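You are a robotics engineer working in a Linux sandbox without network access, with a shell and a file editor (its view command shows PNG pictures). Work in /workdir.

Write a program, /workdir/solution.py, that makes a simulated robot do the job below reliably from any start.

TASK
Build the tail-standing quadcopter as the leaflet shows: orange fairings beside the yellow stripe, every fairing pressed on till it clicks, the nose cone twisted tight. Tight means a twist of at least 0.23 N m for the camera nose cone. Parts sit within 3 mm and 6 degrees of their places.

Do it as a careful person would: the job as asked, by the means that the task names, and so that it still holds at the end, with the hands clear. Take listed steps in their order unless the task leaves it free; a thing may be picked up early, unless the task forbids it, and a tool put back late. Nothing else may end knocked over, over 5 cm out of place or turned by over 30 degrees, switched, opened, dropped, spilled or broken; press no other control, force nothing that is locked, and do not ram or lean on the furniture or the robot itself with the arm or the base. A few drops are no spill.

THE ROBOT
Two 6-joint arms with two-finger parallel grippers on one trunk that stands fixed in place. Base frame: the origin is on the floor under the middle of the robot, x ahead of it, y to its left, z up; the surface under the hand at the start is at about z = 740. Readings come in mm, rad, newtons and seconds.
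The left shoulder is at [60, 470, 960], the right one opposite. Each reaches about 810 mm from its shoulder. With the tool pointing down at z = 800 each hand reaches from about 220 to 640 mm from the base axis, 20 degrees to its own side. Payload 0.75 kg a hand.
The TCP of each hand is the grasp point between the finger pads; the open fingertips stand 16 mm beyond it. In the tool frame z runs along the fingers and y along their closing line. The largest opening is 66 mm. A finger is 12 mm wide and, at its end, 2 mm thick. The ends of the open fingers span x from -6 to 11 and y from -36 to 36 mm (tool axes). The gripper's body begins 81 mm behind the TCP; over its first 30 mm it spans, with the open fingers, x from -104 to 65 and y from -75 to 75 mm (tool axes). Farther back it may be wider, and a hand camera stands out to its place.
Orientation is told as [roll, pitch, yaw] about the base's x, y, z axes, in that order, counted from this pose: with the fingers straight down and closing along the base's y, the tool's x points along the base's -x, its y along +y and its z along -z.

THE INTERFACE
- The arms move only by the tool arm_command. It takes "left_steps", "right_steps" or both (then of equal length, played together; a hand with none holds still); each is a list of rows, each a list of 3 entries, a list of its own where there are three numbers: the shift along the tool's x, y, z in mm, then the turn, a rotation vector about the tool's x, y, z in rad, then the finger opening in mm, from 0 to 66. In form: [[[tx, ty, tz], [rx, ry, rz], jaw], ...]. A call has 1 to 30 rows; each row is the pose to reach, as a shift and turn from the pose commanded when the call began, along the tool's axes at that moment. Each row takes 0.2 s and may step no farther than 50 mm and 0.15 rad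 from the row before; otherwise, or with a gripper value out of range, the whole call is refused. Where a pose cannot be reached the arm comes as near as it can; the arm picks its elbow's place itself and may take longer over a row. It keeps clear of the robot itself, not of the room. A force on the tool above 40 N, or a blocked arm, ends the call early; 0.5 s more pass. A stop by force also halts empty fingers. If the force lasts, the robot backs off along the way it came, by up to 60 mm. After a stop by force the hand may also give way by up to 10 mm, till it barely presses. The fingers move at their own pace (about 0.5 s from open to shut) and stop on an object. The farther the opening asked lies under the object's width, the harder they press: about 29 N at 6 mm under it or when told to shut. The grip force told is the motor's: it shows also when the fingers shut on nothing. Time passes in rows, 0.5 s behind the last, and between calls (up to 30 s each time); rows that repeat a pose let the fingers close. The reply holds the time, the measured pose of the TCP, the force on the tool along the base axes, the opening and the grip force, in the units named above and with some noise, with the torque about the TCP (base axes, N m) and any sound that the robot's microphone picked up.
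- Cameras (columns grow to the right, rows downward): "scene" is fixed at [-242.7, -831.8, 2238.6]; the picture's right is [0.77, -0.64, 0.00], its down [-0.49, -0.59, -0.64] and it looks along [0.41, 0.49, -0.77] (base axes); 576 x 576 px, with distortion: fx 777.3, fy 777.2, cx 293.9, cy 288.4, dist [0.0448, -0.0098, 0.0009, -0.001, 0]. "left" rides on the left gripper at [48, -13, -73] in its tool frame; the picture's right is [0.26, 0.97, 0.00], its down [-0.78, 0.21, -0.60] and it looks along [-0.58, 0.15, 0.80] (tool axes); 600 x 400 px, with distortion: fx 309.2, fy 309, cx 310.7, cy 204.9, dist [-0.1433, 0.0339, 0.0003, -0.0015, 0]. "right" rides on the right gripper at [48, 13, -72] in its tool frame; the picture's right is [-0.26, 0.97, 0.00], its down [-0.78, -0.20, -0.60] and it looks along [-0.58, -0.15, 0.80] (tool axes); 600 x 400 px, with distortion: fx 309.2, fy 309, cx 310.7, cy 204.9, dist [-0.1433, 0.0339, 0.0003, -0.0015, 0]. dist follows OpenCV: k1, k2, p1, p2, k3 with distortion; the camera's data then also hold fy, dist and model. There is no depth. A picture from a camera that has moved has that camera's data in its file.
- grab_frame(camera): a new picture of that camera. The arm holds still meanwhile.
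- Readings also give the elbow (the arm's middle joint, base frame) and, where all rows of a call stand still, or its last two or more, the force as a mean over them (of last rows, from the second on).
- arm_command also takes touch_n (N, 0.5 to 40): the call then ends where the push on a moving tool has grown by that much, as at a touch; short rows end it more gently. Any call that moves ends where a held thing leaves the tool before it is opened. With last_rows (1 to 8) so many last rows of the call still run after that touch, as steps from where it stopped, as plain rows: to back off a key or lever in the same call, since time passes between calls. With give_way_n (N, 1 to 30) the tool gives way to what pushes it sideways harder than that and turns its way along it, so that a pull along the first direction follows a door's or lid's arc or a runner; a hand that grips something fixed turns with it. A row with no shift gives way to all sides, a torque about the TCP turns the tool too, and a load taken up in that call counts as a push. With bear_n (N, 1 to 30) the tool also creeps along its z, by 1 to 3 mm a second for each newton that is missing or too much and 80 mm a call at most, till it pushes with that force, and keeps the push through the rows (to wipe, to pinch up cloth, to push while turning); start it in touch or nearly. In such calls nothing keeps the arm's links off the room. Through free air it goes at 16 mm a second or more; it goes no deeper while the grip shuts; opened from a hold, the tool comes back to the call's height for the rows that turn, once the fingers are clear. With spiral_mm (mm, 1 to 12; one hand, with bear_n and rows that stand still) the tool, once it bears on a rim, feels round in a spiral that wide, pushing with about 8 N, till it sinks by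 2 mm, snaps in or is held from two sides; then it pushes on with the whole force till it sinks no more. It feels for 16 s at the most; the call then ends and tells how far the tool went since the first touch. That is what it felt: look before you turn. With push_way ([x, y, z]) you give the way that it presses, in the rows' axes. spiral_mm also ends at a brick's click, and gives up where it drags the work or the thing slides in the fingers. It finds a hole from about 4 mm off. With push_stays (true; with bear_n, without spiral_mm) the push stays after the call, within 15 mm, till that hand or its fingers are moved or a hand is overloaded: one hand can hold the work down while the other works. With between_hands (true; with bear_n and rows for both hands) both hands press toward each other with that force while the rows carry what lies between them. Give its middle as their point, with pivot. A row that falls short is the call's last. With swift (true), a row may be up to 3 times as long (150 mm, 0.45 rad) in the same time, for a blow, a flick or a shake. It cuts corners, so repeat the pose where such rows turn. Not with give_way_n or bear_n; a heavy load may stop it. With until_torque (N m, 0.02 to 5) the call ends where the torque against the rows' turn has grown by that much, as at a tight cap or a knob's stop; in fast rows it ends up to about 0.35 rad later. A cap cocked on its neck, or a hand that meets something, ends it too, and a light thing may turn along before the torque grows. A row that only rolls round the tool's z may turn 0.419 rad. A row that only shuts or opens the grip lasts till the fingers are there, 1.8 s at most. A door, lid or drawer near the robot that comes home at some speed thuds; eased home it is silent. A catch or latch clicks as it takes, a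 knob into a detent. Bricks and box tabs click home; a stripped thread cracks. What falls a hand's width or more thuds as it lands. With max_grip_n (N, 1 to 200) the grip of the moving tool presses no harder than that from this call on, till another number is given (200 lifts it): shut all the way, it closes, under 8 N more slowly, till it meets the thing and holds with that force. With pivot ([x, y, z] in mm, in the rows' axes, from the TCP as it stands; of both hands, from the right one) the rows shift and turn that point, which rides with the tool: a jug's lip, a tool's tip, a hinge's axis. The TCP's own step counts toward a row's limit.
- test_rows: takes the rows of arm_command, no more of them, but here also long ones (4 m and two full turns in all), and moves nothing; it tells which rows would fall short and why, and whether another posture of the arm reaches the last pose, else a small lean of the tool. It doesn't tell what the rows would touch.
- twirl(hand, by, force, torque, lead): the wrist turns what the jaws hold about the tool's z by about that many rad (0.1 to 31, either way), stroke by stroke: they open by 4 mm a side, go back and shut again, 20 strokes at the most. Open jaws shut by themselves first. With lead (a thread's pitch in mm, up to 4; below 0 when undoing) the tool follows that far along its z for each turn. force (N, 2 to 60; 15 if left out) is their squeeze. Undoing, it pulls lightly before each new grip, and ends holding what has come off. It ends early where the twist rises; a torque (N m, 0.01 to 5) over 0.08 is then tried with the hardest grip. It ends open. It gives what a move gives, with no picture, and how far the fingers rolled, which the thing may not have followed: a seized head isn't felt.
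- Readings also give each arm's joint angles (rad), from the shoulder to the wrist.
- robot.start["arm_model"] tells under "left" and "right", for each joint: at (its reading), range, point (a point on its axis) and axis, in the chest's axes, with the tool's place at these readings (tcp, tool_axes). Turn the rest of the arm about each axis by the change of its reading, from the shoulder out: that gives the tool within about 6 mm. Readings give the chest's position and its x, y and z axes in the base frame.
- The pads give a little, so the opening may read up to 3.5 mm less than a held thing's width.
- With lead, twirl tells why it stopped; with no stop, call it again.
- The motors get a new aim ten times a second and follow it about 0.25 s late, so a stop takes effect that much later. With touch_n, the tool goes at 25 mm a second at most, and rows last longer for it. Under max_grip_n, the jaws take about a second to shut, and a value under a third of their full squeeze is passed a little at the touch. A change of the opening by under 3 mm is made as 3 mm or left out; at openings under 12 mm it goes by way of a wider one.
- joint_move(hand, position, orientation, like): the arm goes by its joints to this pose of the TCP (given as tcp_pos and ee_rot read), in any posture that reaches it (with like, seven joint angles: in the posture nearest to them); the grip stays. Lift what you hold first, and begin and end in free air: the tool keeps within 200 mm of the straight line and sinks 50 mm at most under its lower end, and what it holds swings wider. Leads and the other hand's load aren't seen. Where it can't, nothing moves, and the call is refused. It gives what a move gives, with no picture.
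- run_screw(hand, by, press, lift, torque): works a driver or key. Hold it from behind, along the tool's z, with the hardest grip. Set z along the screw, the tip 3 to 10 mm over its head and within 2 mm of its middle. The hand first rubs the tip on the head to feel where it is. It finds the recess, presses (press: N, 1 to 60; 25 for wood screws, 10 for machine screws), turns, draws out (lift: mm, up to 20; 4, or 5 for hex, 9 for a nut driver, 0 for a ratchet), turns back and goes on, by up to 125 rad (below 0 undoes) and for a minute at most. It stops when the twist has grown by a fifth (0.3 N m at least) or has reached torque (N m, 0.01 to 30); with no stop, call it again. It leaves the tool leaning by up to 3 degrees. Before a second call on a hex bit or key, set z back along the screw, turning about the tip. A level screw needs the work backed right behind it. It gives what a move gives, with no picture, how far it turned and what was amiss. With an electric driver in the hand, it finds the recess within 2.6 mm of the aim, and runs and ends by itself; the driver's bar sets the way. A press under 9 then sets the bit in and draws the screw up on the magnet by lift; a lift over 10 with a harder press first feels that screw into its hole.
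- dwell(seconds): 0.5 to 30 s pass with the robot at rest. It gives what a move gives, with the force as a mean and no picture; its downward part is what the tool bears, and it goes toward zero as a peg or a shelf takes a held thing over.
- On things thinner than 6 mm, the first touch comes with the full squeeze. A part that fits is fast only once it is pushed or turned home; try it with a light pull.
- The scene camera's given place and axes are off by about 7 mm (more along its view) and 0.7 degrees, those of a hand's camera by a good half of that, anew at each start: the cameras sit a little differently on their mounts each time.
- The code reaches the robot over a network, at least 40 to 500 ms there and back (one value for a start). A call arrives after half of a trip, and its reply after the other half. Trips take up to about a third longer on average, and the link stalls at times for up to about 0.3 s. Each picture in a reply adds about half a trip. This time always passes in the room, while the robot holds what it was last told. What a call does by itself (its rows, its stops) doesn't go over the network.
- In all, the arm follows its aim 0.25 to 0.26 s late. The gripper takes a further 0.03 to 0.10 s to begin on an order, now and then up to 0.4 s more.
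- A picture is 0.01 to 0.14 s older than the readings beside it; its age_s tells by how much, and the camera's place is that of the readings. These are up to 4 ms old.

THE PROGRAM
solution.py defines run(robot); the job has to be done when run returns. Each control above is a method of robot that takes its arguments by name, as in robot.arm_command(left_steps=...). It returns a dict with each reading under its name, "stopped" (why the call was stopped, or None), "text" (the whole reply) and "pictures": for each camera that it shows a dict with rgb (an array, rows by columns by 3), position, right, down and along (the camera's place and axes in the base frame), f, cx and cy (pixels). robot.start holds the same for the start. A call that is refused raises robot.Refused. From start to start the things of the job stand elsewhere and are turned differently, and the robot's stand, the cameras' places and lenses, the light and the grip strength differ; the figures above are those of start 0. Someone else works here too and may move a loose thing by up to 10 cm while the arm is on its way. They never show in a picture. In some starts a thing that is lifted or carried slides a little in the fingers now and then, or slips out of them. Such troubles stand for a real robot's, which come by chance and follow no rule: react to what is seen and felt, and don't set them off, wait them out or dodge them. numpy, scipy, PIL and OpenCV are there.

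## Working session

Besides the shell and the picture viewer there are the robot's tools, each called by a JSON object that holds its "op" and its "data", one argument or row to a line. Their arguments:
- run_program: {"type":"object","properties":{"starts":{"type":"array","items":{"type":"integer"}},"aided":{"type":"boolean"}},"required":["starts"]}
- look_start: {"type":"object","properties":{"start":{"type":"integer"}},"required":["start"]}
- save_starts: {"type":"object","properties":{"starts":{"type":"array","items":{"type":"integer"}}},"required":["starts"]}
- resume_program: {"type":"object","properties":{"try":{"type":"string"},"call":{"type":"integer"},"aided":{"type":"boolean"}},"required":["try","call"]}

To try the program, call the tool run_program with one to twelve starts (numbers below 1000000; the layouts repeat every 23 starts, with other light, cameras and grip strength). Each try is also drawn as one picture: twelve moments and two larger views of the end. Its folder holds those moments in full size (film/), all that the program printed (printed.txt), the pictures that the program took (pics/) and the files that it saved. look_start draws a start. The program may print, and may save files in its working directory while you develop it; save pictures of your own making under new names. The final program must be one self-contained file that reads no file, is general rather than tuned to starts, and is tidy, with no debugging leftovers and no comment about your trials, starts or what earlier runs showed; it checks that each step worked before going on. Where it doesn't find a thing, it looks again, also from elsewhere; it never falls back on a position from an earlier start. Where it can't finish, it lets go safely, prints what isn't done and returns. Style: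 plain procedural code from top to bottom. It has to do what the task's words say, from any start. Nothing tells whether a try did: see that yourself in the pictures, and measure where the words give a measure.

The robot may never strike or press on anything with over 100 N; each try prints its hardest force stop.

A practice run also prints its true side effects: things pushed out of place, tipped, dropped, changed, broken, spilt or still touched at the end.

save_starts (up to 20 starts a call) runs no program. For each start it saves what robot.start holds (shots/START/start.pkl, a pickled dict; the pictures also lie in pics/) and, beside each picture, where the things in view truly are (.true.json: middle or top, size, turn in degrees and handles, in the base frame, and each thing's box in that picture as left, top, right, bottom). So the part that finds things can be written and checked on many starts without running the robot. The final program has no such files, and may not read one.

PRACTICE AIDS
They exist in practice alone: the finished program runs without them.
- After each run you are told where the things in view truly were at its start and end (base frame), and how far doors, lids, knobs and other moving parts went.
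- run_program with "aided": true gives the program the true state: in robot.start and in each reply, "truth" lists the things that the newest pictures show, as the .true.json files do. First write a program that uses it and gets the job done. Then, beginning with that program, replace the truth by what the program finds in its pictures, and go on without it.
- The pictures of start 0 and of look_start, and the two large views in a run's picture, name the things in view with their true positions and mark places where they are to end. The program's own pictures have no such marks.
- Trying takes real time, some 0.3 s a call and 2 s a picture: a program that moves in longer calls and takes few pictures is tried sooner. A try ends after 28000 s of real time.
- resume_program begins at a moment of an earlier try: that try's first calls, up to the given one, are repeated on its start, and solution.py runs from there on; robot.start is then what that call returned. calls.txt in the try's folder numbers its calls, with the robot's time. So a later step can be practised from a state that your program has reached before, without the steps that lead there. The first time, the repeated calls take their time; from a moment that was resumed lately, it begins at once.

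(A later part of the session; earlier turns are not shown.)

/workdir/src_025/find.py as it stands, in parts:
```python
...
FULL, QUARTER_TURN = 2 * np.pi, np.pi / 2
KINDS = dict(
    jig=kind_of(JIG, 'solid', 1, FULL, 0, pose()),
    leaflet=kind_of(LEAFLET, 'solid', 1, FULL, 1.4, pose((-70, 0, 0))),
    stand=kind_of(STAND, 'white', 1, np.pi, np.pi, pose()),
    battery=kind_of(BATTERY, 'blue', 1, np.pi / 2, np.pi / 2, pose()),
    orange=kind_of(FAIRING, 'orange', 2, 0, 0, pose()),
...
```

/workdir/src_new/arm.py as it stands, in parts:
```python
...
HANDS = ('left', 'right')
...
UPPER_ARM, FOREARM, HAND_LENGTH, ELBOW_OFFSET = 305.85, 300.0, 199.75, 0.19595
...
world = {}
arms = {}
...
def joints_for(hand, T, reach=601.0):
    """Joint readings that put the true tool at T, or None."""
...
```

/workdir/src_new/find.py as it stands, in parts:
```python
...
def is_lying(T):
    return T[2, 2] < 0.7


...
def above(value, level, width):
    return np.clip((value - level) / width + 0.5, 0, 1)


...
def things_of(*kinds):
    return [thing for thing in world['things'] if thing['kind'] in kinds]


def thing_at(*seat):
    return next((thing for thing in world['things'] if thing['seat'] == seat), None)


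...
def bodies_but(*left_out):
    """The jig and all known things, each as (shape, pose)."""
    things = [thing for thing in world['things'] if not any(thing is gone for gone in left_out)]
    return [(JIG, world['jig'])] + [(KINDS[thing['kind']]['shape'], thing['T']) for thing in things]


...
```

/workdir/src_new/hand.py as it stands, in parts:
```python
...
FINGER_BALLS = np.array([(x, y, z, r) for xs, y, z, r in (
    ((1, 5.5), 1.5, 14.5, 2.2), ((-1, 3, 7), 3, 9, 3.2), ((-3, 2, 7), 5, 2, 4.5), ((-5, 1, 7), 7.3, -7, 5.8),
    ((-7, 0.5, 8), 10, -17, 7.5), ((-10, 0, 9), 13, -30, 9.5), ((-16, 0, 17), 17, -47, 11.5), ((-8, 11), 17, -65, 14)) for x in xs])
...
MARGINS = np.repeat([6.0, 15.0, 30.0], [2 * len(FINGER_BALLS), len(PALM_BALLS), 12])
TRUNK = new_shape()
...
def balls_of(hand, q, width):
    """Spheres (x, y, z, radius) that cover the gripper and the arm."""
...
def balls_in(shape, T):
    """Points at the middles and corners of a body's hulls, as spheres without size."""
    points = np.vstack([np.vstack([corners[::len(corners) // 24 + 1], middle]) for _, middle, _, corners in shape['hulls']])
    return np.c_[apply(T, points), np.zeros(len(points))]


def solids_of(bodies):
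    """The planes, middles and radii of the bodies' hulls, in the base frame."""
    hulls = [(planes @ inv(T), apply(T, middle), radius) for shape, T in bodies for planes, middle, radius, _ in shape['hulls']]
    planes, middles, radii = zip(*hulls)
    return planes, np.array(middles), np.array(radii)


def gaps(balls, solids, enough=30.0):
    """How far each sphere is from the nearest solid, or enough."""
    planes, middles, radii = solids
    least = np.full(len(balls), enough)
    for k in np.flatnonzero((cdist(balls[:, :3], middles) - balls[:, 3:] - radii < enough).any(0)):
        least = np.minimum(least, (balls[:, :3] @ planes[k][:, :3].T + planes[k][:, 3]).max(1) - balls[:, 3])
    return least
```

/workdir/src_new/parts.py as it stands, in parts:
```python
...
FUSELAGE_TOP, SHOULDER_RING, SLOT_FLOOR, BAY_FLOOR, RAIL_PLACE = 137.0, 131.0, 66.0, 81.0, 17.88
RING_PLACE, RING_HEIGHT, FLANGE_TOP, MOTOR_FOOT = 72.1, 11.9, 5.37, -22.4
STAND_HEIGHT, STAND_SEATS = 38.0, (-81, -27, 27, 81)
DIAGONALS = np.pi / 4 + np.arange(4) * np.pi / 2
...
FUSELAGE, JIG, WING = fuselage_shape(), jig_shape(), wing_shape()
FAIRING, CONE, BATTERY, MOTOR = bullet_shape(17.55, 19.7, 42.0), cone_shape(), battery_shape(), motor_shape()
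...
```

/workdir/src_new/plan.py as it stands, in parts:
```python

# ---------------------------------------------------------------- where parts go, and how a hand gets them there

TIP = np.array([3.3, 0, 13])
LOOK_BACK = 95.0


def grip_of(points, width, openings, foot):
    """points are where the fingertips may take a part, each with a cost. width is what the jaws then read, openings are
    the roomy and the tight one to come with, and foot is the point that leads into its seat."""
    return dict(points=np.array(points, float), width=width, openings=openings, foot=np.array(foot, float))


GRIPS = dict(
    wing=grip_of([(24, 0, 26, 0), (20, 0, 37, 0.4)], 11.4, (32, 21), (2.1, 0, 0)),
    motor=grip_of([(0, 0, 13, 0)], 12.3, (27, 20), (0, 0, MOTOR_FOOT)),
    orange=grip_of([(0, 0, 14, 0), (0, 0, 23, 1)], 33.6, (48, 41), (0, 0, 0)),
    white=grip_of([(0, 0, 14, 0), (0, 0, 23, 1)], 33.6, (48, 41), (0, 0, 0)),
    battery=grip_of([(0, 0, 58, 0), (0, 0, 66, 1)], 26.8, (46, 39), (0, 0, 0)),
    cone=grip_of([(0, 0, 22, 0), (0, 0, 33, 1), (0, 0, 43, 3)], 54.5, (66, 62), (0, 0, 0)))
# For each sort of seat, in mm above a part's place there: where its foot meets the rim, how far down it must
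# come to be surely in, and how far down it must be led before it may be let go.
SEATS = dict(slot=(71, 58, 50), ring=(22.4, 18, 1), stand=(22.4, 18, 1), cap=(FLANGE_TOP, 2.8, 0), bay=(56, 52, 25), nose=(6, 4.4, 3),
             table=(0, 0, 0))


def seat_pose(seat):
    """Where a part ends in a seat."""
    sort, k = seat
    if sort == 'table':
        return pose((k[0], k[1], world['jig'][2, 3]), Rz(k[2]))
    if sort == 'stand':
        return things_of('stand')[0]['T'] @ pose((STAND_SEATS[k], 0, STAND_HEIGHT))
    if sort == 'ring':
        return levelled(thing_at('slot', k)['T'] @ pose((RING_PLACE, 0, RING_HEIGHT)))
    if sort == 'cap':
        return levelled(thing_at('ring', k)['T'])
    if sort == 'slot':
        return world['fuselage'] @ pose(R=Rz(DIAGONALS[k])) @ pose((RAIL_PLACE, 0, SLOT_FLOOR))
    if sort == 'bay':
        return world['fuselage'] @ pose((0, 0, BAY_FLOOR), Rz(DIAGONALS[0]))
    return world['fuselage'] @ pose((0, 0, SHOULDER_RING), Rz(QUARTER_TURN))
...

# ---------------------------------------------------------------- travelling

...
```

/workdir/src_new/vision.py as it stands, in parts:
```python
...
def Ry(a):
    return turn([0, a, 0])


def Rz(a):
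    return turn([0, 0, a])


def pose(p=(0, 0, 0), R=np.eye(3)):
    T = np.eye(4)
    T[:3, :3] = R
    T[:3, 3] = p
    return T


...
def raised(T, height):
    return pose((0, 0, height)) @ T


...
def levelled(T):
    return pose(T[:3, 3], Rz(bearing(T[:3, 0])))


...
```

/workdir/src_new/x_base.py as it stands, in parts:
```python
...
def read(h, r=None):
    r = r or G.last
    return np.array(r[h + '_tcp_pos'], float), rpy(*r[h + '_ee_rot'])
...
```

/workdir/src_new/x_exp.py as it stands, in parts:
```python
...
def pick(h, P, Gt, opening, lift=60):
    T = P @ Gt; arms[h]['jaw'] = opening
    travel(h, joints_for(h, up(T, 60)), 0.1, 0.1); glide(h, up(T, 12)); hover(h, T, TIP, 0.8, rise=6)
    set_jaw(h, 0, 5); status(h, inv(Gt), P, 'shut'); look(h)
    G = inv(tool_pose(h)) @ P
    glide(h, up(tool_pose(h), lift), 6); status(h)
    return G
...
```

```bash
cd /workdir && rm -rf src_new && python3 - <<'E'
s=open('src/plan.py').read()
tail=s[s.index('# ---------------------------------------------------------------- travelling'):]
head='''

# ---------------------------------------------------------------- where parts go, and how a hand gets them there

TIP = np.array([3.3, 0, 13])
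LOOK_BACK = 95.0
LEANS, WING_LEANS = (12, 24, 33, 40, 46, 51, 56, 62, 68), (0, 10, 20, 30, 38, 45, 51, 56, 61, 66)
RIGHTING_LEANS, SHIFTING_LEANS = (44, 50, 56, 62), (75, 90, 105, 120, 135)


def pinch(point, headings, leans, width, openings, cost=0.0, lying=False):
    """Grasps with the fingertips at a point of a part; T is the tool's pose in the part's frame.

    width is what the jaws then read, and openings are the roomy and the tight one to come with."""
    angles = itertools.product(headings, np.radians(leans), (0, np.pi) if lying else (0,))
    return [dict(T=pose(point - R @ TIP, R), point=np.array(point, float), width=width, openings=openings, cost=cost, lying=lying)
            for R in itertools.starmap(leaning, angles)]


CONE_HEADINGS = np.arange(24) * np.pi / 12
FAIRING_GRASPS = (pinch((0, 0, 14), [0], LEANS, 33.6, (48, 41)) + pinch((0, 0, 23), [0], LEANS, 33.6, (48, 41), 1)
                  + pinch((0, 0, 15), [0], RIGHTING_LEANS + SHIFTING_LEANS, 33.6, (52, 44), lying=True))
GRASPS = dict(
    wing=(pinch((24, 0, 26), [0, np.pi], WING_LEANS, 11.4, (32, 21)) + pinch((20, 0, 37), [0, np.pi], WING_LEANS, 11.4, (32, 21), 0.4)
          + pinch((26.9, 3, 24), [-QUARTER_TURN], RIGHTING_LEANS + (75, 90), 52.5, (66, 62), lying=True)
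          + pinch((26.9, -3, 24), [QUARTER_TURN], RIGHTING_LEANS + (75, 90), 52.5, (66, 62), lying=True)),
    motor=(pinch((0, 0, 13), [0], LEANS, 12.3, (27, 20)) + pinch((0, 0, 13), [0], RIGHTING_LEANS + (68,), 12.3, (36, 24), lying=True)
           + pinch((0, 0, -11), [0], SHIFTING_LEANS, 20.5, (42, 32), lying=True)),
    orange=FAIRING_GRASPS,
    white=FAIRING_GRASPS,
    battery=(pinch((0, 0, 58), [0], LEANS, 26.8, (46, 39)) + pinch((0, 0, 66), [0], LEANS, 26.8, (46, 39), 1)
             + pinch((0, 0, 58), [-0.3, 0.3], LEANS, 26.8, (46, 39), 3) + pinch((0, 0, 66), [-0.3, 0.3], LEANS, 26.8, (46, 39), 4)
             + pinch((0, 0, 45), [0], RIGHTING_LEANS + SHIFTING_LEANS, 26.8, (46, 39), lying=True)),
    cone=(pinch((0, 0, 22), CONE_HEADINGS, LEANS, 54.5, (66, 62)) + pinch((0, 0, 33), CONE_HEADINGS, LEANS, 54.5, (66, 62), 1)
          + pinch((0, 0, 43), CONE_HEADINGS, LEANS, 54.5, (66, 62), 3)
          + pinch((0, 0, 26), [np.pi], RIGHTING_LEANS + SHIFTING_LEANS, 54.5, (66, 62), lying=True)))
# The point of each part that leads into its seat.
FEET = dict(dict.fromkeys(GRASPS, (0, 0, 0)), wing=(2.1, 0, 0), motor=(0, 0, MOTOR_FOOT))
# For each sort of seat, in mm above a part's place there: where its foot meets the rim, how far down it must
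# come to be surely in, and how far down it must be led before it may be let go.
SEATS = dict(slot=(71, 58, 50), ring=(22.4, 18, 1), stand=(22.4, 18, 1), cap=(FLANGE_TOP, 2.8, 0), bay=(56, 52, 25), nose=(6, 4.4, 3),
             table=(0, 0, 0))


def table_seat(T):
    return 'table', tuple(T.flat)


def seat_pose(seat):
    """Where a part ends in a seat."""
    sort, k = seat
    if sort == 'table':
        return np.reshape(k, (4, 4))
    if sort == 'stand':
        return things_of('stand')[0]['T'] @ pose((STAND_SEATS[k], 0, STAND_HEIGHT))
    if sort == 'ring':
        return levelled(thing_at('slot', k)['T'] @ pose((RING_PLACE, 0, RING_HEIGHT)))
    if sort == 'cap':
        return levelled(thing_at('ring', k)['T'])
    if sort == 'slot':
        return world['fuselage'] @ pose(R=Rz(DIAGONALS[k])) @ pose((RAIL_PLACE, 0, SLOT_FLOOR))
    if sort == 'bay':
        return world['fuselage'] @ pose((0, 0, BAY_FLOOR), Rz(DIAGONALS[0]))
    return world['fuselage'] @ pose((0, 0, SHOULDER_RING), Rz(QUARTER_TURN))


def steps():
    """The leaflet's steps as (kind, seat); within each step the seats far from the robot come first."""
    far_first = sorted(range(4), key=lambda k: -(Rz(world['stripe'] + DIAGONALS[k])[:2, 0] @ [1, 0.1]))
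    return ([('wing', ('slot', k)) for k in far_first] + [('motor', ('ring', k)) for k in far_first]
            + [('orange' if np.cos(DIAGONALS[k]) < 0 else 'white', ('cap', k)) for k in far_first]
            + [('battery', ('bay', 0)), ('cone', ('nose', 0))])


def vacant_seats(kind):
    """The seats for a kind of part that exist by now and are empty."""
    seats = [('stand', k) for k in range(4) if kind == 'motor' and things_of('stand')]
    bearers = dict(ring='slot', cap='ring')
    if world['ready']:
        seats += [(sort, k) for part, (sort, k) in steps() if part == kind and (sort not in bearers or thing_at(bearers[sort], k))]
    return [seat for seat in seats if not thing_at(*seat)]


def holds_for(kind, lying, leans=None):
    """Holds (hand, number of the grasp) for a standing or a lying part, if wanted only those that lean within a range of degrees."""
    low, high = leans or (0, 180)
    return [(hand, number) for hand in HANDS for number, grasp in enumerate(GRASPS[kind])
            if grasp['lying'] == lying and low - 1 < np.degrees(np.arccos(-grasp['T'][2, 2])) < high + 1]


def backed(T, distance):
    """A tool pose drawn back along the fingers; a hand that leans far over its camera is righted a little on the way."""
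    lean = np.arccos(np.clip(-T[2, 2], -1, 1)) * (T[2, 0] < 0)
    return T @ pose((0, 0, -distance), Ry(0.45 * max(lean - 0.45, 0) * distance / LOOK_BACK))


def strain(q):
    """How awkward a posture is: nearly stretched, with a straight wrist, or much twisted."""
    beyond = np.maximum([0.75 - q[2], 0.55 - q[4], q[4] - 1.9, abs(q[3]) - 1.1, abs(q[5]) - 1.5], 0)
    return ((beyond / [0.22, 0.22, 0.2, 1.0, 1.0]) ** 2).sum()


def crowding(hand, q, opening, solids, slack=0.0):
    """How tight the room around the hand is; endless where it might touch."""
    balls = balls_of(hand, q, opening)
    room = (np.minimum(gaps(balls, solids), balls[:, 2] - balls[:, 3] - world['jig'][2, 3] + 0.2 * MARGINS) + slack) / MARGINS
    fingers = 2 * len(FINGER_BALLS)
    lack = np.maximum([1 - room[:fingers].min(), 1 - room[fingers:].min()], 0)
    return np.inf if lack.max() > 0.75 else 4 * (lack ** 2).sum()


def station_cost(hand, tool, rise, opening, width, solids, limit=np.inf, slack=0.0):
    """The cost of opening and shutting the fingers at a tool pose that the hand reaches along them or from rise mm above."""
    reach = 602.0 + 0.7 * slack
    q = joints_for(hand, tool, reach)
    over = None if q is None else joints_for(hand, raised(tool, rise), reach + 0.5)
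    if over is None:
        return np.inf
    cost = max(strain(q), strain(over)) + 0.7 * (1 + tool[2, 2])
    if cost < limit:
        cost += max(crowding(hand, q, jaws, solids, slack) for jaws in (opening, width))
    for distance in (25, 55, LOOK_BACK):
        q = joints_for(hand, backed(tool, distance), reach) if cost < limit else None
        if q is None:
            return np.inf
        cost += 0.3 * crowding(hand, q, opening, solids, slack)
    return cost


def best_station(hand, kind, T, grasp, rise, solids, tight, slack=0.0):
    """The best way to have a part at T in this grasp: its cost, the turn of the part about its axis, and the jaws' opening."""
    spins = np.arange(0, FULL - 0.01, KINDS[kind]['period'] or np.pi / 24)
    tools = T @ np.array([pose(R=Rz(spin)) for spin in spins]) @ grasp['T']
    spans = np.linalg.norm(tools[:, :3, 3] - HAND_LENGTH * tools[:, :3, 2] - arms[hand]['shoulder'], axis=1)
    best = np.inf, 0.0, 66
    for k in np.argsort(spans):
        if spans[k] < 620 and tools[k, 2, 2] < -0.3 and abs(tools[k, 2, 1]) < 0.3:
            for opening, extra in zip(grasp['openings'], (0, tight)):
                if extra < best[0]:
                    cost = station_cost(hand, tools[k], rise, opening, grasp['width'], solids, best[0] - extra, slack)
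                    best = min(best, (cost + extra, spins[k], opening))
    return best


def stations(kind, T, sort, holds, solids, tight=1.0):
    """The best station for each of the holds that will do for a part's pose in a sort of seat."""
    rim, _, free = SEATS[sort]
    found = {}
    for hand, number in holds:
        if np.linalg.norm(T[:3, 3] - arms[hand]['shoulder']) < 850:
            cost, spin, opening = best_station(hand, kind, raised(T, free), GRASPS[kind][number], rim - free + 10, solids, tight)
            if cost < np.inf:
                found[hand, number] = cost + GRASPS[kind][number]['cost'], spin, opening
    return found


def least_cost(options):
    return min(options.values(), default=(np.inf,))[0]


def surroundings(*left_out, more=()):
    return solids_of(bodies_but(*left_out) + [(TRUNK, pose())] + list(more))


def pickings(thing, solids):
    """The stations for picking a part up; holds that failed on it cost more."""
    sort = thing['seat'][0] if thing['seat'] else 'table'
    found = stations(thing['kind'], thing['T'], sort, holds_for(thing['kind'], is_lying(thing['T'])), solids)
    return {hold: (cost + 0.5 * len(thing['misses']) + thing['misses'].count(hold), *rest) for hold, (cost, *rest) in found.items()}


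def stopovers(kind, rest, solids):
    """Free seats in which a part may wait, upright or in another rest, each with a cost for nearness to other things."""
    if kind == 'motor' and rest is None:
        return [(seat, 0.0) for seat in vacant_seats(kind)]
    period = KINDS[kind]['period'] if rest is None else FULL
    found = []
    for x, y in itertools.product(range(295, 600, 55), range(-480, 481, 60)):
        for yaw in np.arange(0, period - 0.01, np.pi / 6) if period else [0.0]:
            T = pose((x, y, world['jig'][2, 3]), Rz(yaw)) @ (pose() if rest is None else rest)
            room = gaps(balls_in(KINDS[kind]['shape'], T), solids, 70.0).min()
            if room > 22:
                found.append((table_seat(T), ((70 - room) / 45) ** 2))
    return found


def cheapest(options, count):
    """The cheapest few holds of each hand."""
    ranked = sorted(options, key=options.get)
    return [hold for hand in HANDS for hold in [hold for hold in ranked if hold[0] == hand][:count]]


def move_of(cost, thing, hold, station, seat):
    grasp = GRASPS[thing['kind']][hold[1]]
    grasp = dict(grasp, T=pose(R=Rz(station[1])) @ grasp['T'])
    return dict(cost=cost, thing=thing, hold=hold, hand=hold[0], grasp=grasp, opening=station[2], seat=seat)


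def cheapest_move(moves):
    return min(filter(None, moves), key=lambda move: move['cost'], default=None)


def plan_stopover(thing, picking, onward, rest=None, future=()):
    """The best move to a stopover from which one of the onward holds, each with its further cost, can take the part."""
    kind, solids, later = thing['kind'], surroundings(thing), surroundings(thing, more=future)
    first, best = cheapest(picking, 4), None
    for stop, nearness in sorted(stopovers(kind, rest, later) if picking else [], key=lambda entry: entry[1]):
        limit = best['cost'] - 0.1 - least_cost(picking) - nearness if best else np.inf
        holds = [hold for hold in onward if onward[hold] < limit]
        further = min((cost + onward[hold] for hold, (cost, _, _) in stations(kind, seat_pose(stop), stop[0], holds, later).items()), default=np.inf)
        if further < limit:
            putting = stations(kind, seat_pose(stop), stop[0], first, solids)
            best = cheapest_move([best] + [move_of(picking[hold][0] + cost + nearness + further, thing, hold, picking[hold], stop)
                                           for hold, (cost, _, _) in putting.items()])
    return best


def plan_move(things, seat):
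    """The next move that brings one of the standing things toward the seat: straight there, or to a stopover first."""
    kind = things[0]['kind']
    placing = stations(kind, seat_pose(seat), seat[0], holds_for(kind, False), surroundings(thing_at(*seat)), 0.3)
    picks = [(thing, pickings(thing, surroundings(thing))) for thing in things]
    best = cheapest_move(move_of(station[0] + placing[hold][0], thing, hold, station, seat)
                         for thing, picking in picks for hold, station in picking.items() if hold in placing)
    thing, picking = min(picks, key=lambda pick: least_cost(pick[1]))
    if least_cost(picking) + least_cost(placing) + 2.5 < (best['cost'] if best else np.inf):
        detour = plan_stopover(thing, picking, {hold: placing[hold][0] + 2.5 for hold in cheapest(placing, 3)})
        best = cheapest_move([best, detour and detour['seat'] != seat and detour])
    return best


def finished_shapes():
    """The wings and fairings as they will stand on the fuselage."""
    wings = [seat_pose(('slot', k)) for k in range(4)]
    return [(WING, T) for T in wings] + [(FAIRING, T @ pose((RING_PLACE, 0, RING_HEIGHT))) for T in wings]


def loose_parts():
    return [thing for thing in things_of(*GRASPS) if thing['seat'] is None]


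def plan_opening(thing, picking):
    """A move that stands a part up in the open or, if it lies awkwardly for that, lays it down better."""
    kind, future = thing['kind'], finished_shapes()
    easy = [hold for hold in holds_for(kind, False, (30, 33)) if GRASPS[kind][hold[1]]['cost'] == 0]
    easy = dict.fromkeys(easy[::len(easy) // 8 + 1], 0.0)
    if not is_lying(thing['T']):
        return plan_stopover(thing, picking, easy, None, future)
    righting = holds_for(kind, True, (0, 68))
    move = plan_stopover(thing, {hold: picking[hold] for hold in righting if hold in picking}, easy, None, future)
    if move is None or move['cost'] > 7:
        move = cheapest_move([move, plan_stopover(thing, picking, dict.fromkeys(holds_for(kind, True, (56, 56)), 4.0), rest_of(thing), future)])
    return move


def plan_clearing(thing):
    """A move that sets a part in the open or, where no hand gets at it, the neighbour that is most in the way."""
    picking = pickings(thing, surroundings(thing))
    moves = [plan_opening(thing, picking)]
    if moves[0] is None or least_cost(picking) > 4:
        neighbours = [near for near in loose_parts() if near is not thing and np.linalg.norm((near['T'] - thing['T'])[:3, 3]) < 170]
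        gains = [(least_cost(pickings(thing, surroundings(thing, near))), np.linalg.norm((near['T'] - thing['T'])[:3, 3]), k)
                 for k, near in enumerate(neighbours)]
        for cost, _, k in sorted(gains):
            if moves[0] is None or cost < least_cost(picking) - 2:
                move = plan_opening(neighbours[k], pickings(neighbours[k], surroundings(neighbours[k])))
                if move:
                    return move
    return moves[0]


def shut_in_part():
    """A part that can hardly be picked up once the wings stand on the fuselage, the one that is easiest now."""
    costs = []
    for thing in loose_parts():
        if thing['kind'] != 'wing':
            later = least_cost(pickings(thing, surroundings(thing, more=finished_shapes())))
            now = least_cost(pickings(thing, surroundings(thing))) if later > 2.5 else later
            if later == np.inf or later > now + 1.5:
                costs.append((now, thing))
    return min(costs, key=lambda entry: entry[0], default=(0, None))[1]


'''
open('src/plan.py','w').write(head+tail)
E
cat p1.py; cat tr.py; cat v3.py | head -30
```

```text
from tr import *
NM={'wing':'wing','camera nose cone':'cone','blue battery':'battery','white fairing':'white','orange fairing':'orange','motor stand':'stand','wing motor':'motor'}
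use(load('020_start24')[0])
LEAF={0:(682,56,-2),2:(764,35,3),4:(689,181,11),6:(680,215,-9),8:(660,130,11),9:(739,98,9),11:(691,130,17),13:(744,263,-6),15:(688,98,-1),16:(660,181,-4),18:(647,80,1),19:(690,48,14),22:(739,230,12),1:(714,100,16),3:(705,-46,3),5:(717,168,-4),7:(715,92,6),10:(687,197,2),12:(655,120,5),14:(703,69,15),17:(682,64,15),20:(766,169,3),21:(711,227,-13)}
def layout(n):
    world['things']=[]
    for x in truth_of(n):
        if x['name']=='striped fuselage': world['jig']=world['fuselage']=true_pose(x)
        elif x['name'] in NM: world['things'].append(dict(kind=NM[x['name']],T=true_pose(x),seat=('stand',0) if 'motor'==NM[x['name']] else None,misses=0))
    M=[t['T'][:3,3] for t in things_of('motor')]; world['things']=[t for t in world['things'] if t['kind']!='motor']
    if not things_of('stand'):
        print('nostand',n,len(M))
        world['things'].append(dict(kind='stand',T=pose(np.mean(M,0)-[0,0,38],Rz(bearing(M[0]-M[-1]))) if len(M)>1 else pose((400,-240,740),Rz(1.5)),seat=None,misses=0))
    for k in range(4): world['things'].append(dict(kind='motor',T=seat_pose(('stand',k)),seat=('stand',k),misses=0))
    if n in LEAF: world['things'].append(dict(kind='leaflet',T=pose((*LEAF[n][:2],740),Rz(D(LEAF[n][2]))),seat=None,misses=0))
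JOBS=[('wing',('slot',k)) for k in (3,1,0,2)]+[('motor',('ring',k)) for k in (0,3,1,2)]+[('white',('cap',0)),('white',('cap',3)),('orange',('cap',1)),('orange',('cap',2)),('battery',('bay',0)),('cone',('nose',0))]
if __name__=='__main__':
  for n in map(int,sys.argv[1:]):
    layout(n); out=[]; t0=time.time()
    for k in range(6):
        t=shut_in_part()
        if t is None: break
        m=plan_clearing(t)
        if m is None: out.append('STUCK '+t['kind']); break
        out.append('[%s: %s %s%.0f:%.1f %s]'%(t['kind'],m['thing']['kind'],m['hand'][0],np.degrees(np.arccos(-m['grasp'][2,2])),m['cost'],m['seat'][1][:2])); m['thing']['T']=seat_pose(m['seat'])
    for kind,seat in JOBS:
        s=''
        for k in range(4):
            T=[t for t in things_of(kind) if not t.get('done')]
            m=plan_move(T,seat) if T else None
            if m is None: s+='FAIL' if T else 'none'
            t=m['thing'] if m else (T[0] if T else dict(kind=kind)); t['seat']=m['seat'] if m else seat; t['T']=seat_pose(t['seat'])
            if m: s+='%s%.0f:%.1f '%(m['hand'][0],np.degrees(np.arccos(-m['grasp'][2,2])),m['cost'])
            if not T: world['things'].append(t); t['misses']=0
            if t['seat']==seat: t['done']=1; break
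            if t['seat'][0]=='table': t['seat']=None
        out.append(kind[0]+str(seat[1])+' '+s.strip()) if (m is None or s.count(':')>1 and kind not in('wing','white') or s.count(':')>2 or max(float(x.split(':')[1]) for x in s.split())>(4.6 if s.count(':')>1 else 2.8) or 'all' in os.environ.get('V','')) else 0
    print(n,'%.0fs'%(time.time()-t0),'|'.join(out),flush=True)
from dv import *
import json
def truth_of(start):
    out={}
    for s in sorted(int(os.path.basename(d)) for d in glob.glob('shots/*')):
        if s%23!=start%23: continue
        for f in glob.glob(f'shots/{s}/pics/*.true.json'):
            for x in json.load(open(f))['things']:
                out[(x['name'],tuple(np.round(np.array(x['centre'])/10)))]=x
    return list(out.values())
def true_pose(x):
    c=np.array(x['centre'],float); a=D(x['yaw']); n=x['name']
    if n=='wing': return pose(c-Rz(a)@[45,0,32],Rz(a))
    if n=='wing motor': return pose([c[0],c[1],778])
    if n in('camera nose cone','striped fuselage'): a+=np.pi/2
    return pose([c[0],c[1],740],Rz(a))
STARTS=(24,26,28,30,33,35,37,40,43,44)
from tr import *
SH={'wing':WING,'camera nose cone':CONE,'blue battery':BATTERY,'white fairing':FAIRING,'orange fairing':FAIRING,'motor stand':STAND,'striped fuselage':JIG,'wing motor':MOTOR}
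def sil(v,shape,T):
    m=np.zeros(v['free'].shape,np.uint8)
    for h in shape['hulls']: cv2.fillConvexPoly(m,cv2.convexHull(np.round(pixels_of(v,apply(T,h[3]))*16).astype(np.int32)),1,shift=4)
    return m
def align(v,bodies):
    best=None
    P=[];N=[]
    for s,T in bodies:
        _,p,uv,n=visible_edges(v,s,T,bodies); P.append(uv);N.append(n)
    P=np.vstack(P)[::5];N=np.vstack(N)[::5]
    st=np.arange(-30,31,1.); sh=np.stack(np.meshgrid(st,st),-1).reshape(-1,1,2)
    d=sh[edge_score(v,P+sh,N,1.5).argmax(),0]; v['T']=v['T']@pose(R=turn([d[1]/v['lens']['f'],-d[0]/v['lens']['f'],0]))
    for reach in (4,3,2,1.5):
        H=np.diag(1/np.r_[10,10,10,.02,.02,.02]**2); g=np.zeros(6)
        for s,T in bodies:
            J,o,w=edge_terms(v,s,T,bodies,reach); A=np.eye(6); A[:3,3:]=-np.cross(T[:3,3]-v['T'][:3,3],np.eye(3)).T*1; J=J@A
            w=w/(1+(o/1.0)**2); H+=J.T@(J*w[:,None]); g+=J.T@(w*o)
        v['T']=nudged(v['T'],-np.linalg.solve(H,g))
def scene(st):
    e=load(f'020_start{st}')[0]; use(e); v=make_view(e['r']['pictures']['scene']); v['camera']='scene'
    B=[(x['name'],SH[x['name']],true_pose(x)) for x in truth_of(st) if x['name'] in SH]; align(v,[b[1:] for b in B]); return v,B
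if __name__=='__main__':
  S={}
  for st in STARTS:
    v,B=scene(st); tints(v); F=np.stack(v['features'],-1)
    ms=[sil(v,*b[1:]) for b in B]; tot=sum(ms); k3=np.ones((3,3),np.uint8)
    for b,m in zip(B,ms): S.setdefault(b[0],[]).append(F[(cv2.erode(m,k3)>0)&(tot==1)])
    near=(cv2.dilate(sum(m for b,m in zip(B,ms) if 'fus' not in b[0]),np.ones((21,21),np.uint8))>0)&(cv2.dilate(tot,np.ones((5,5),np.uint8))==0)
```

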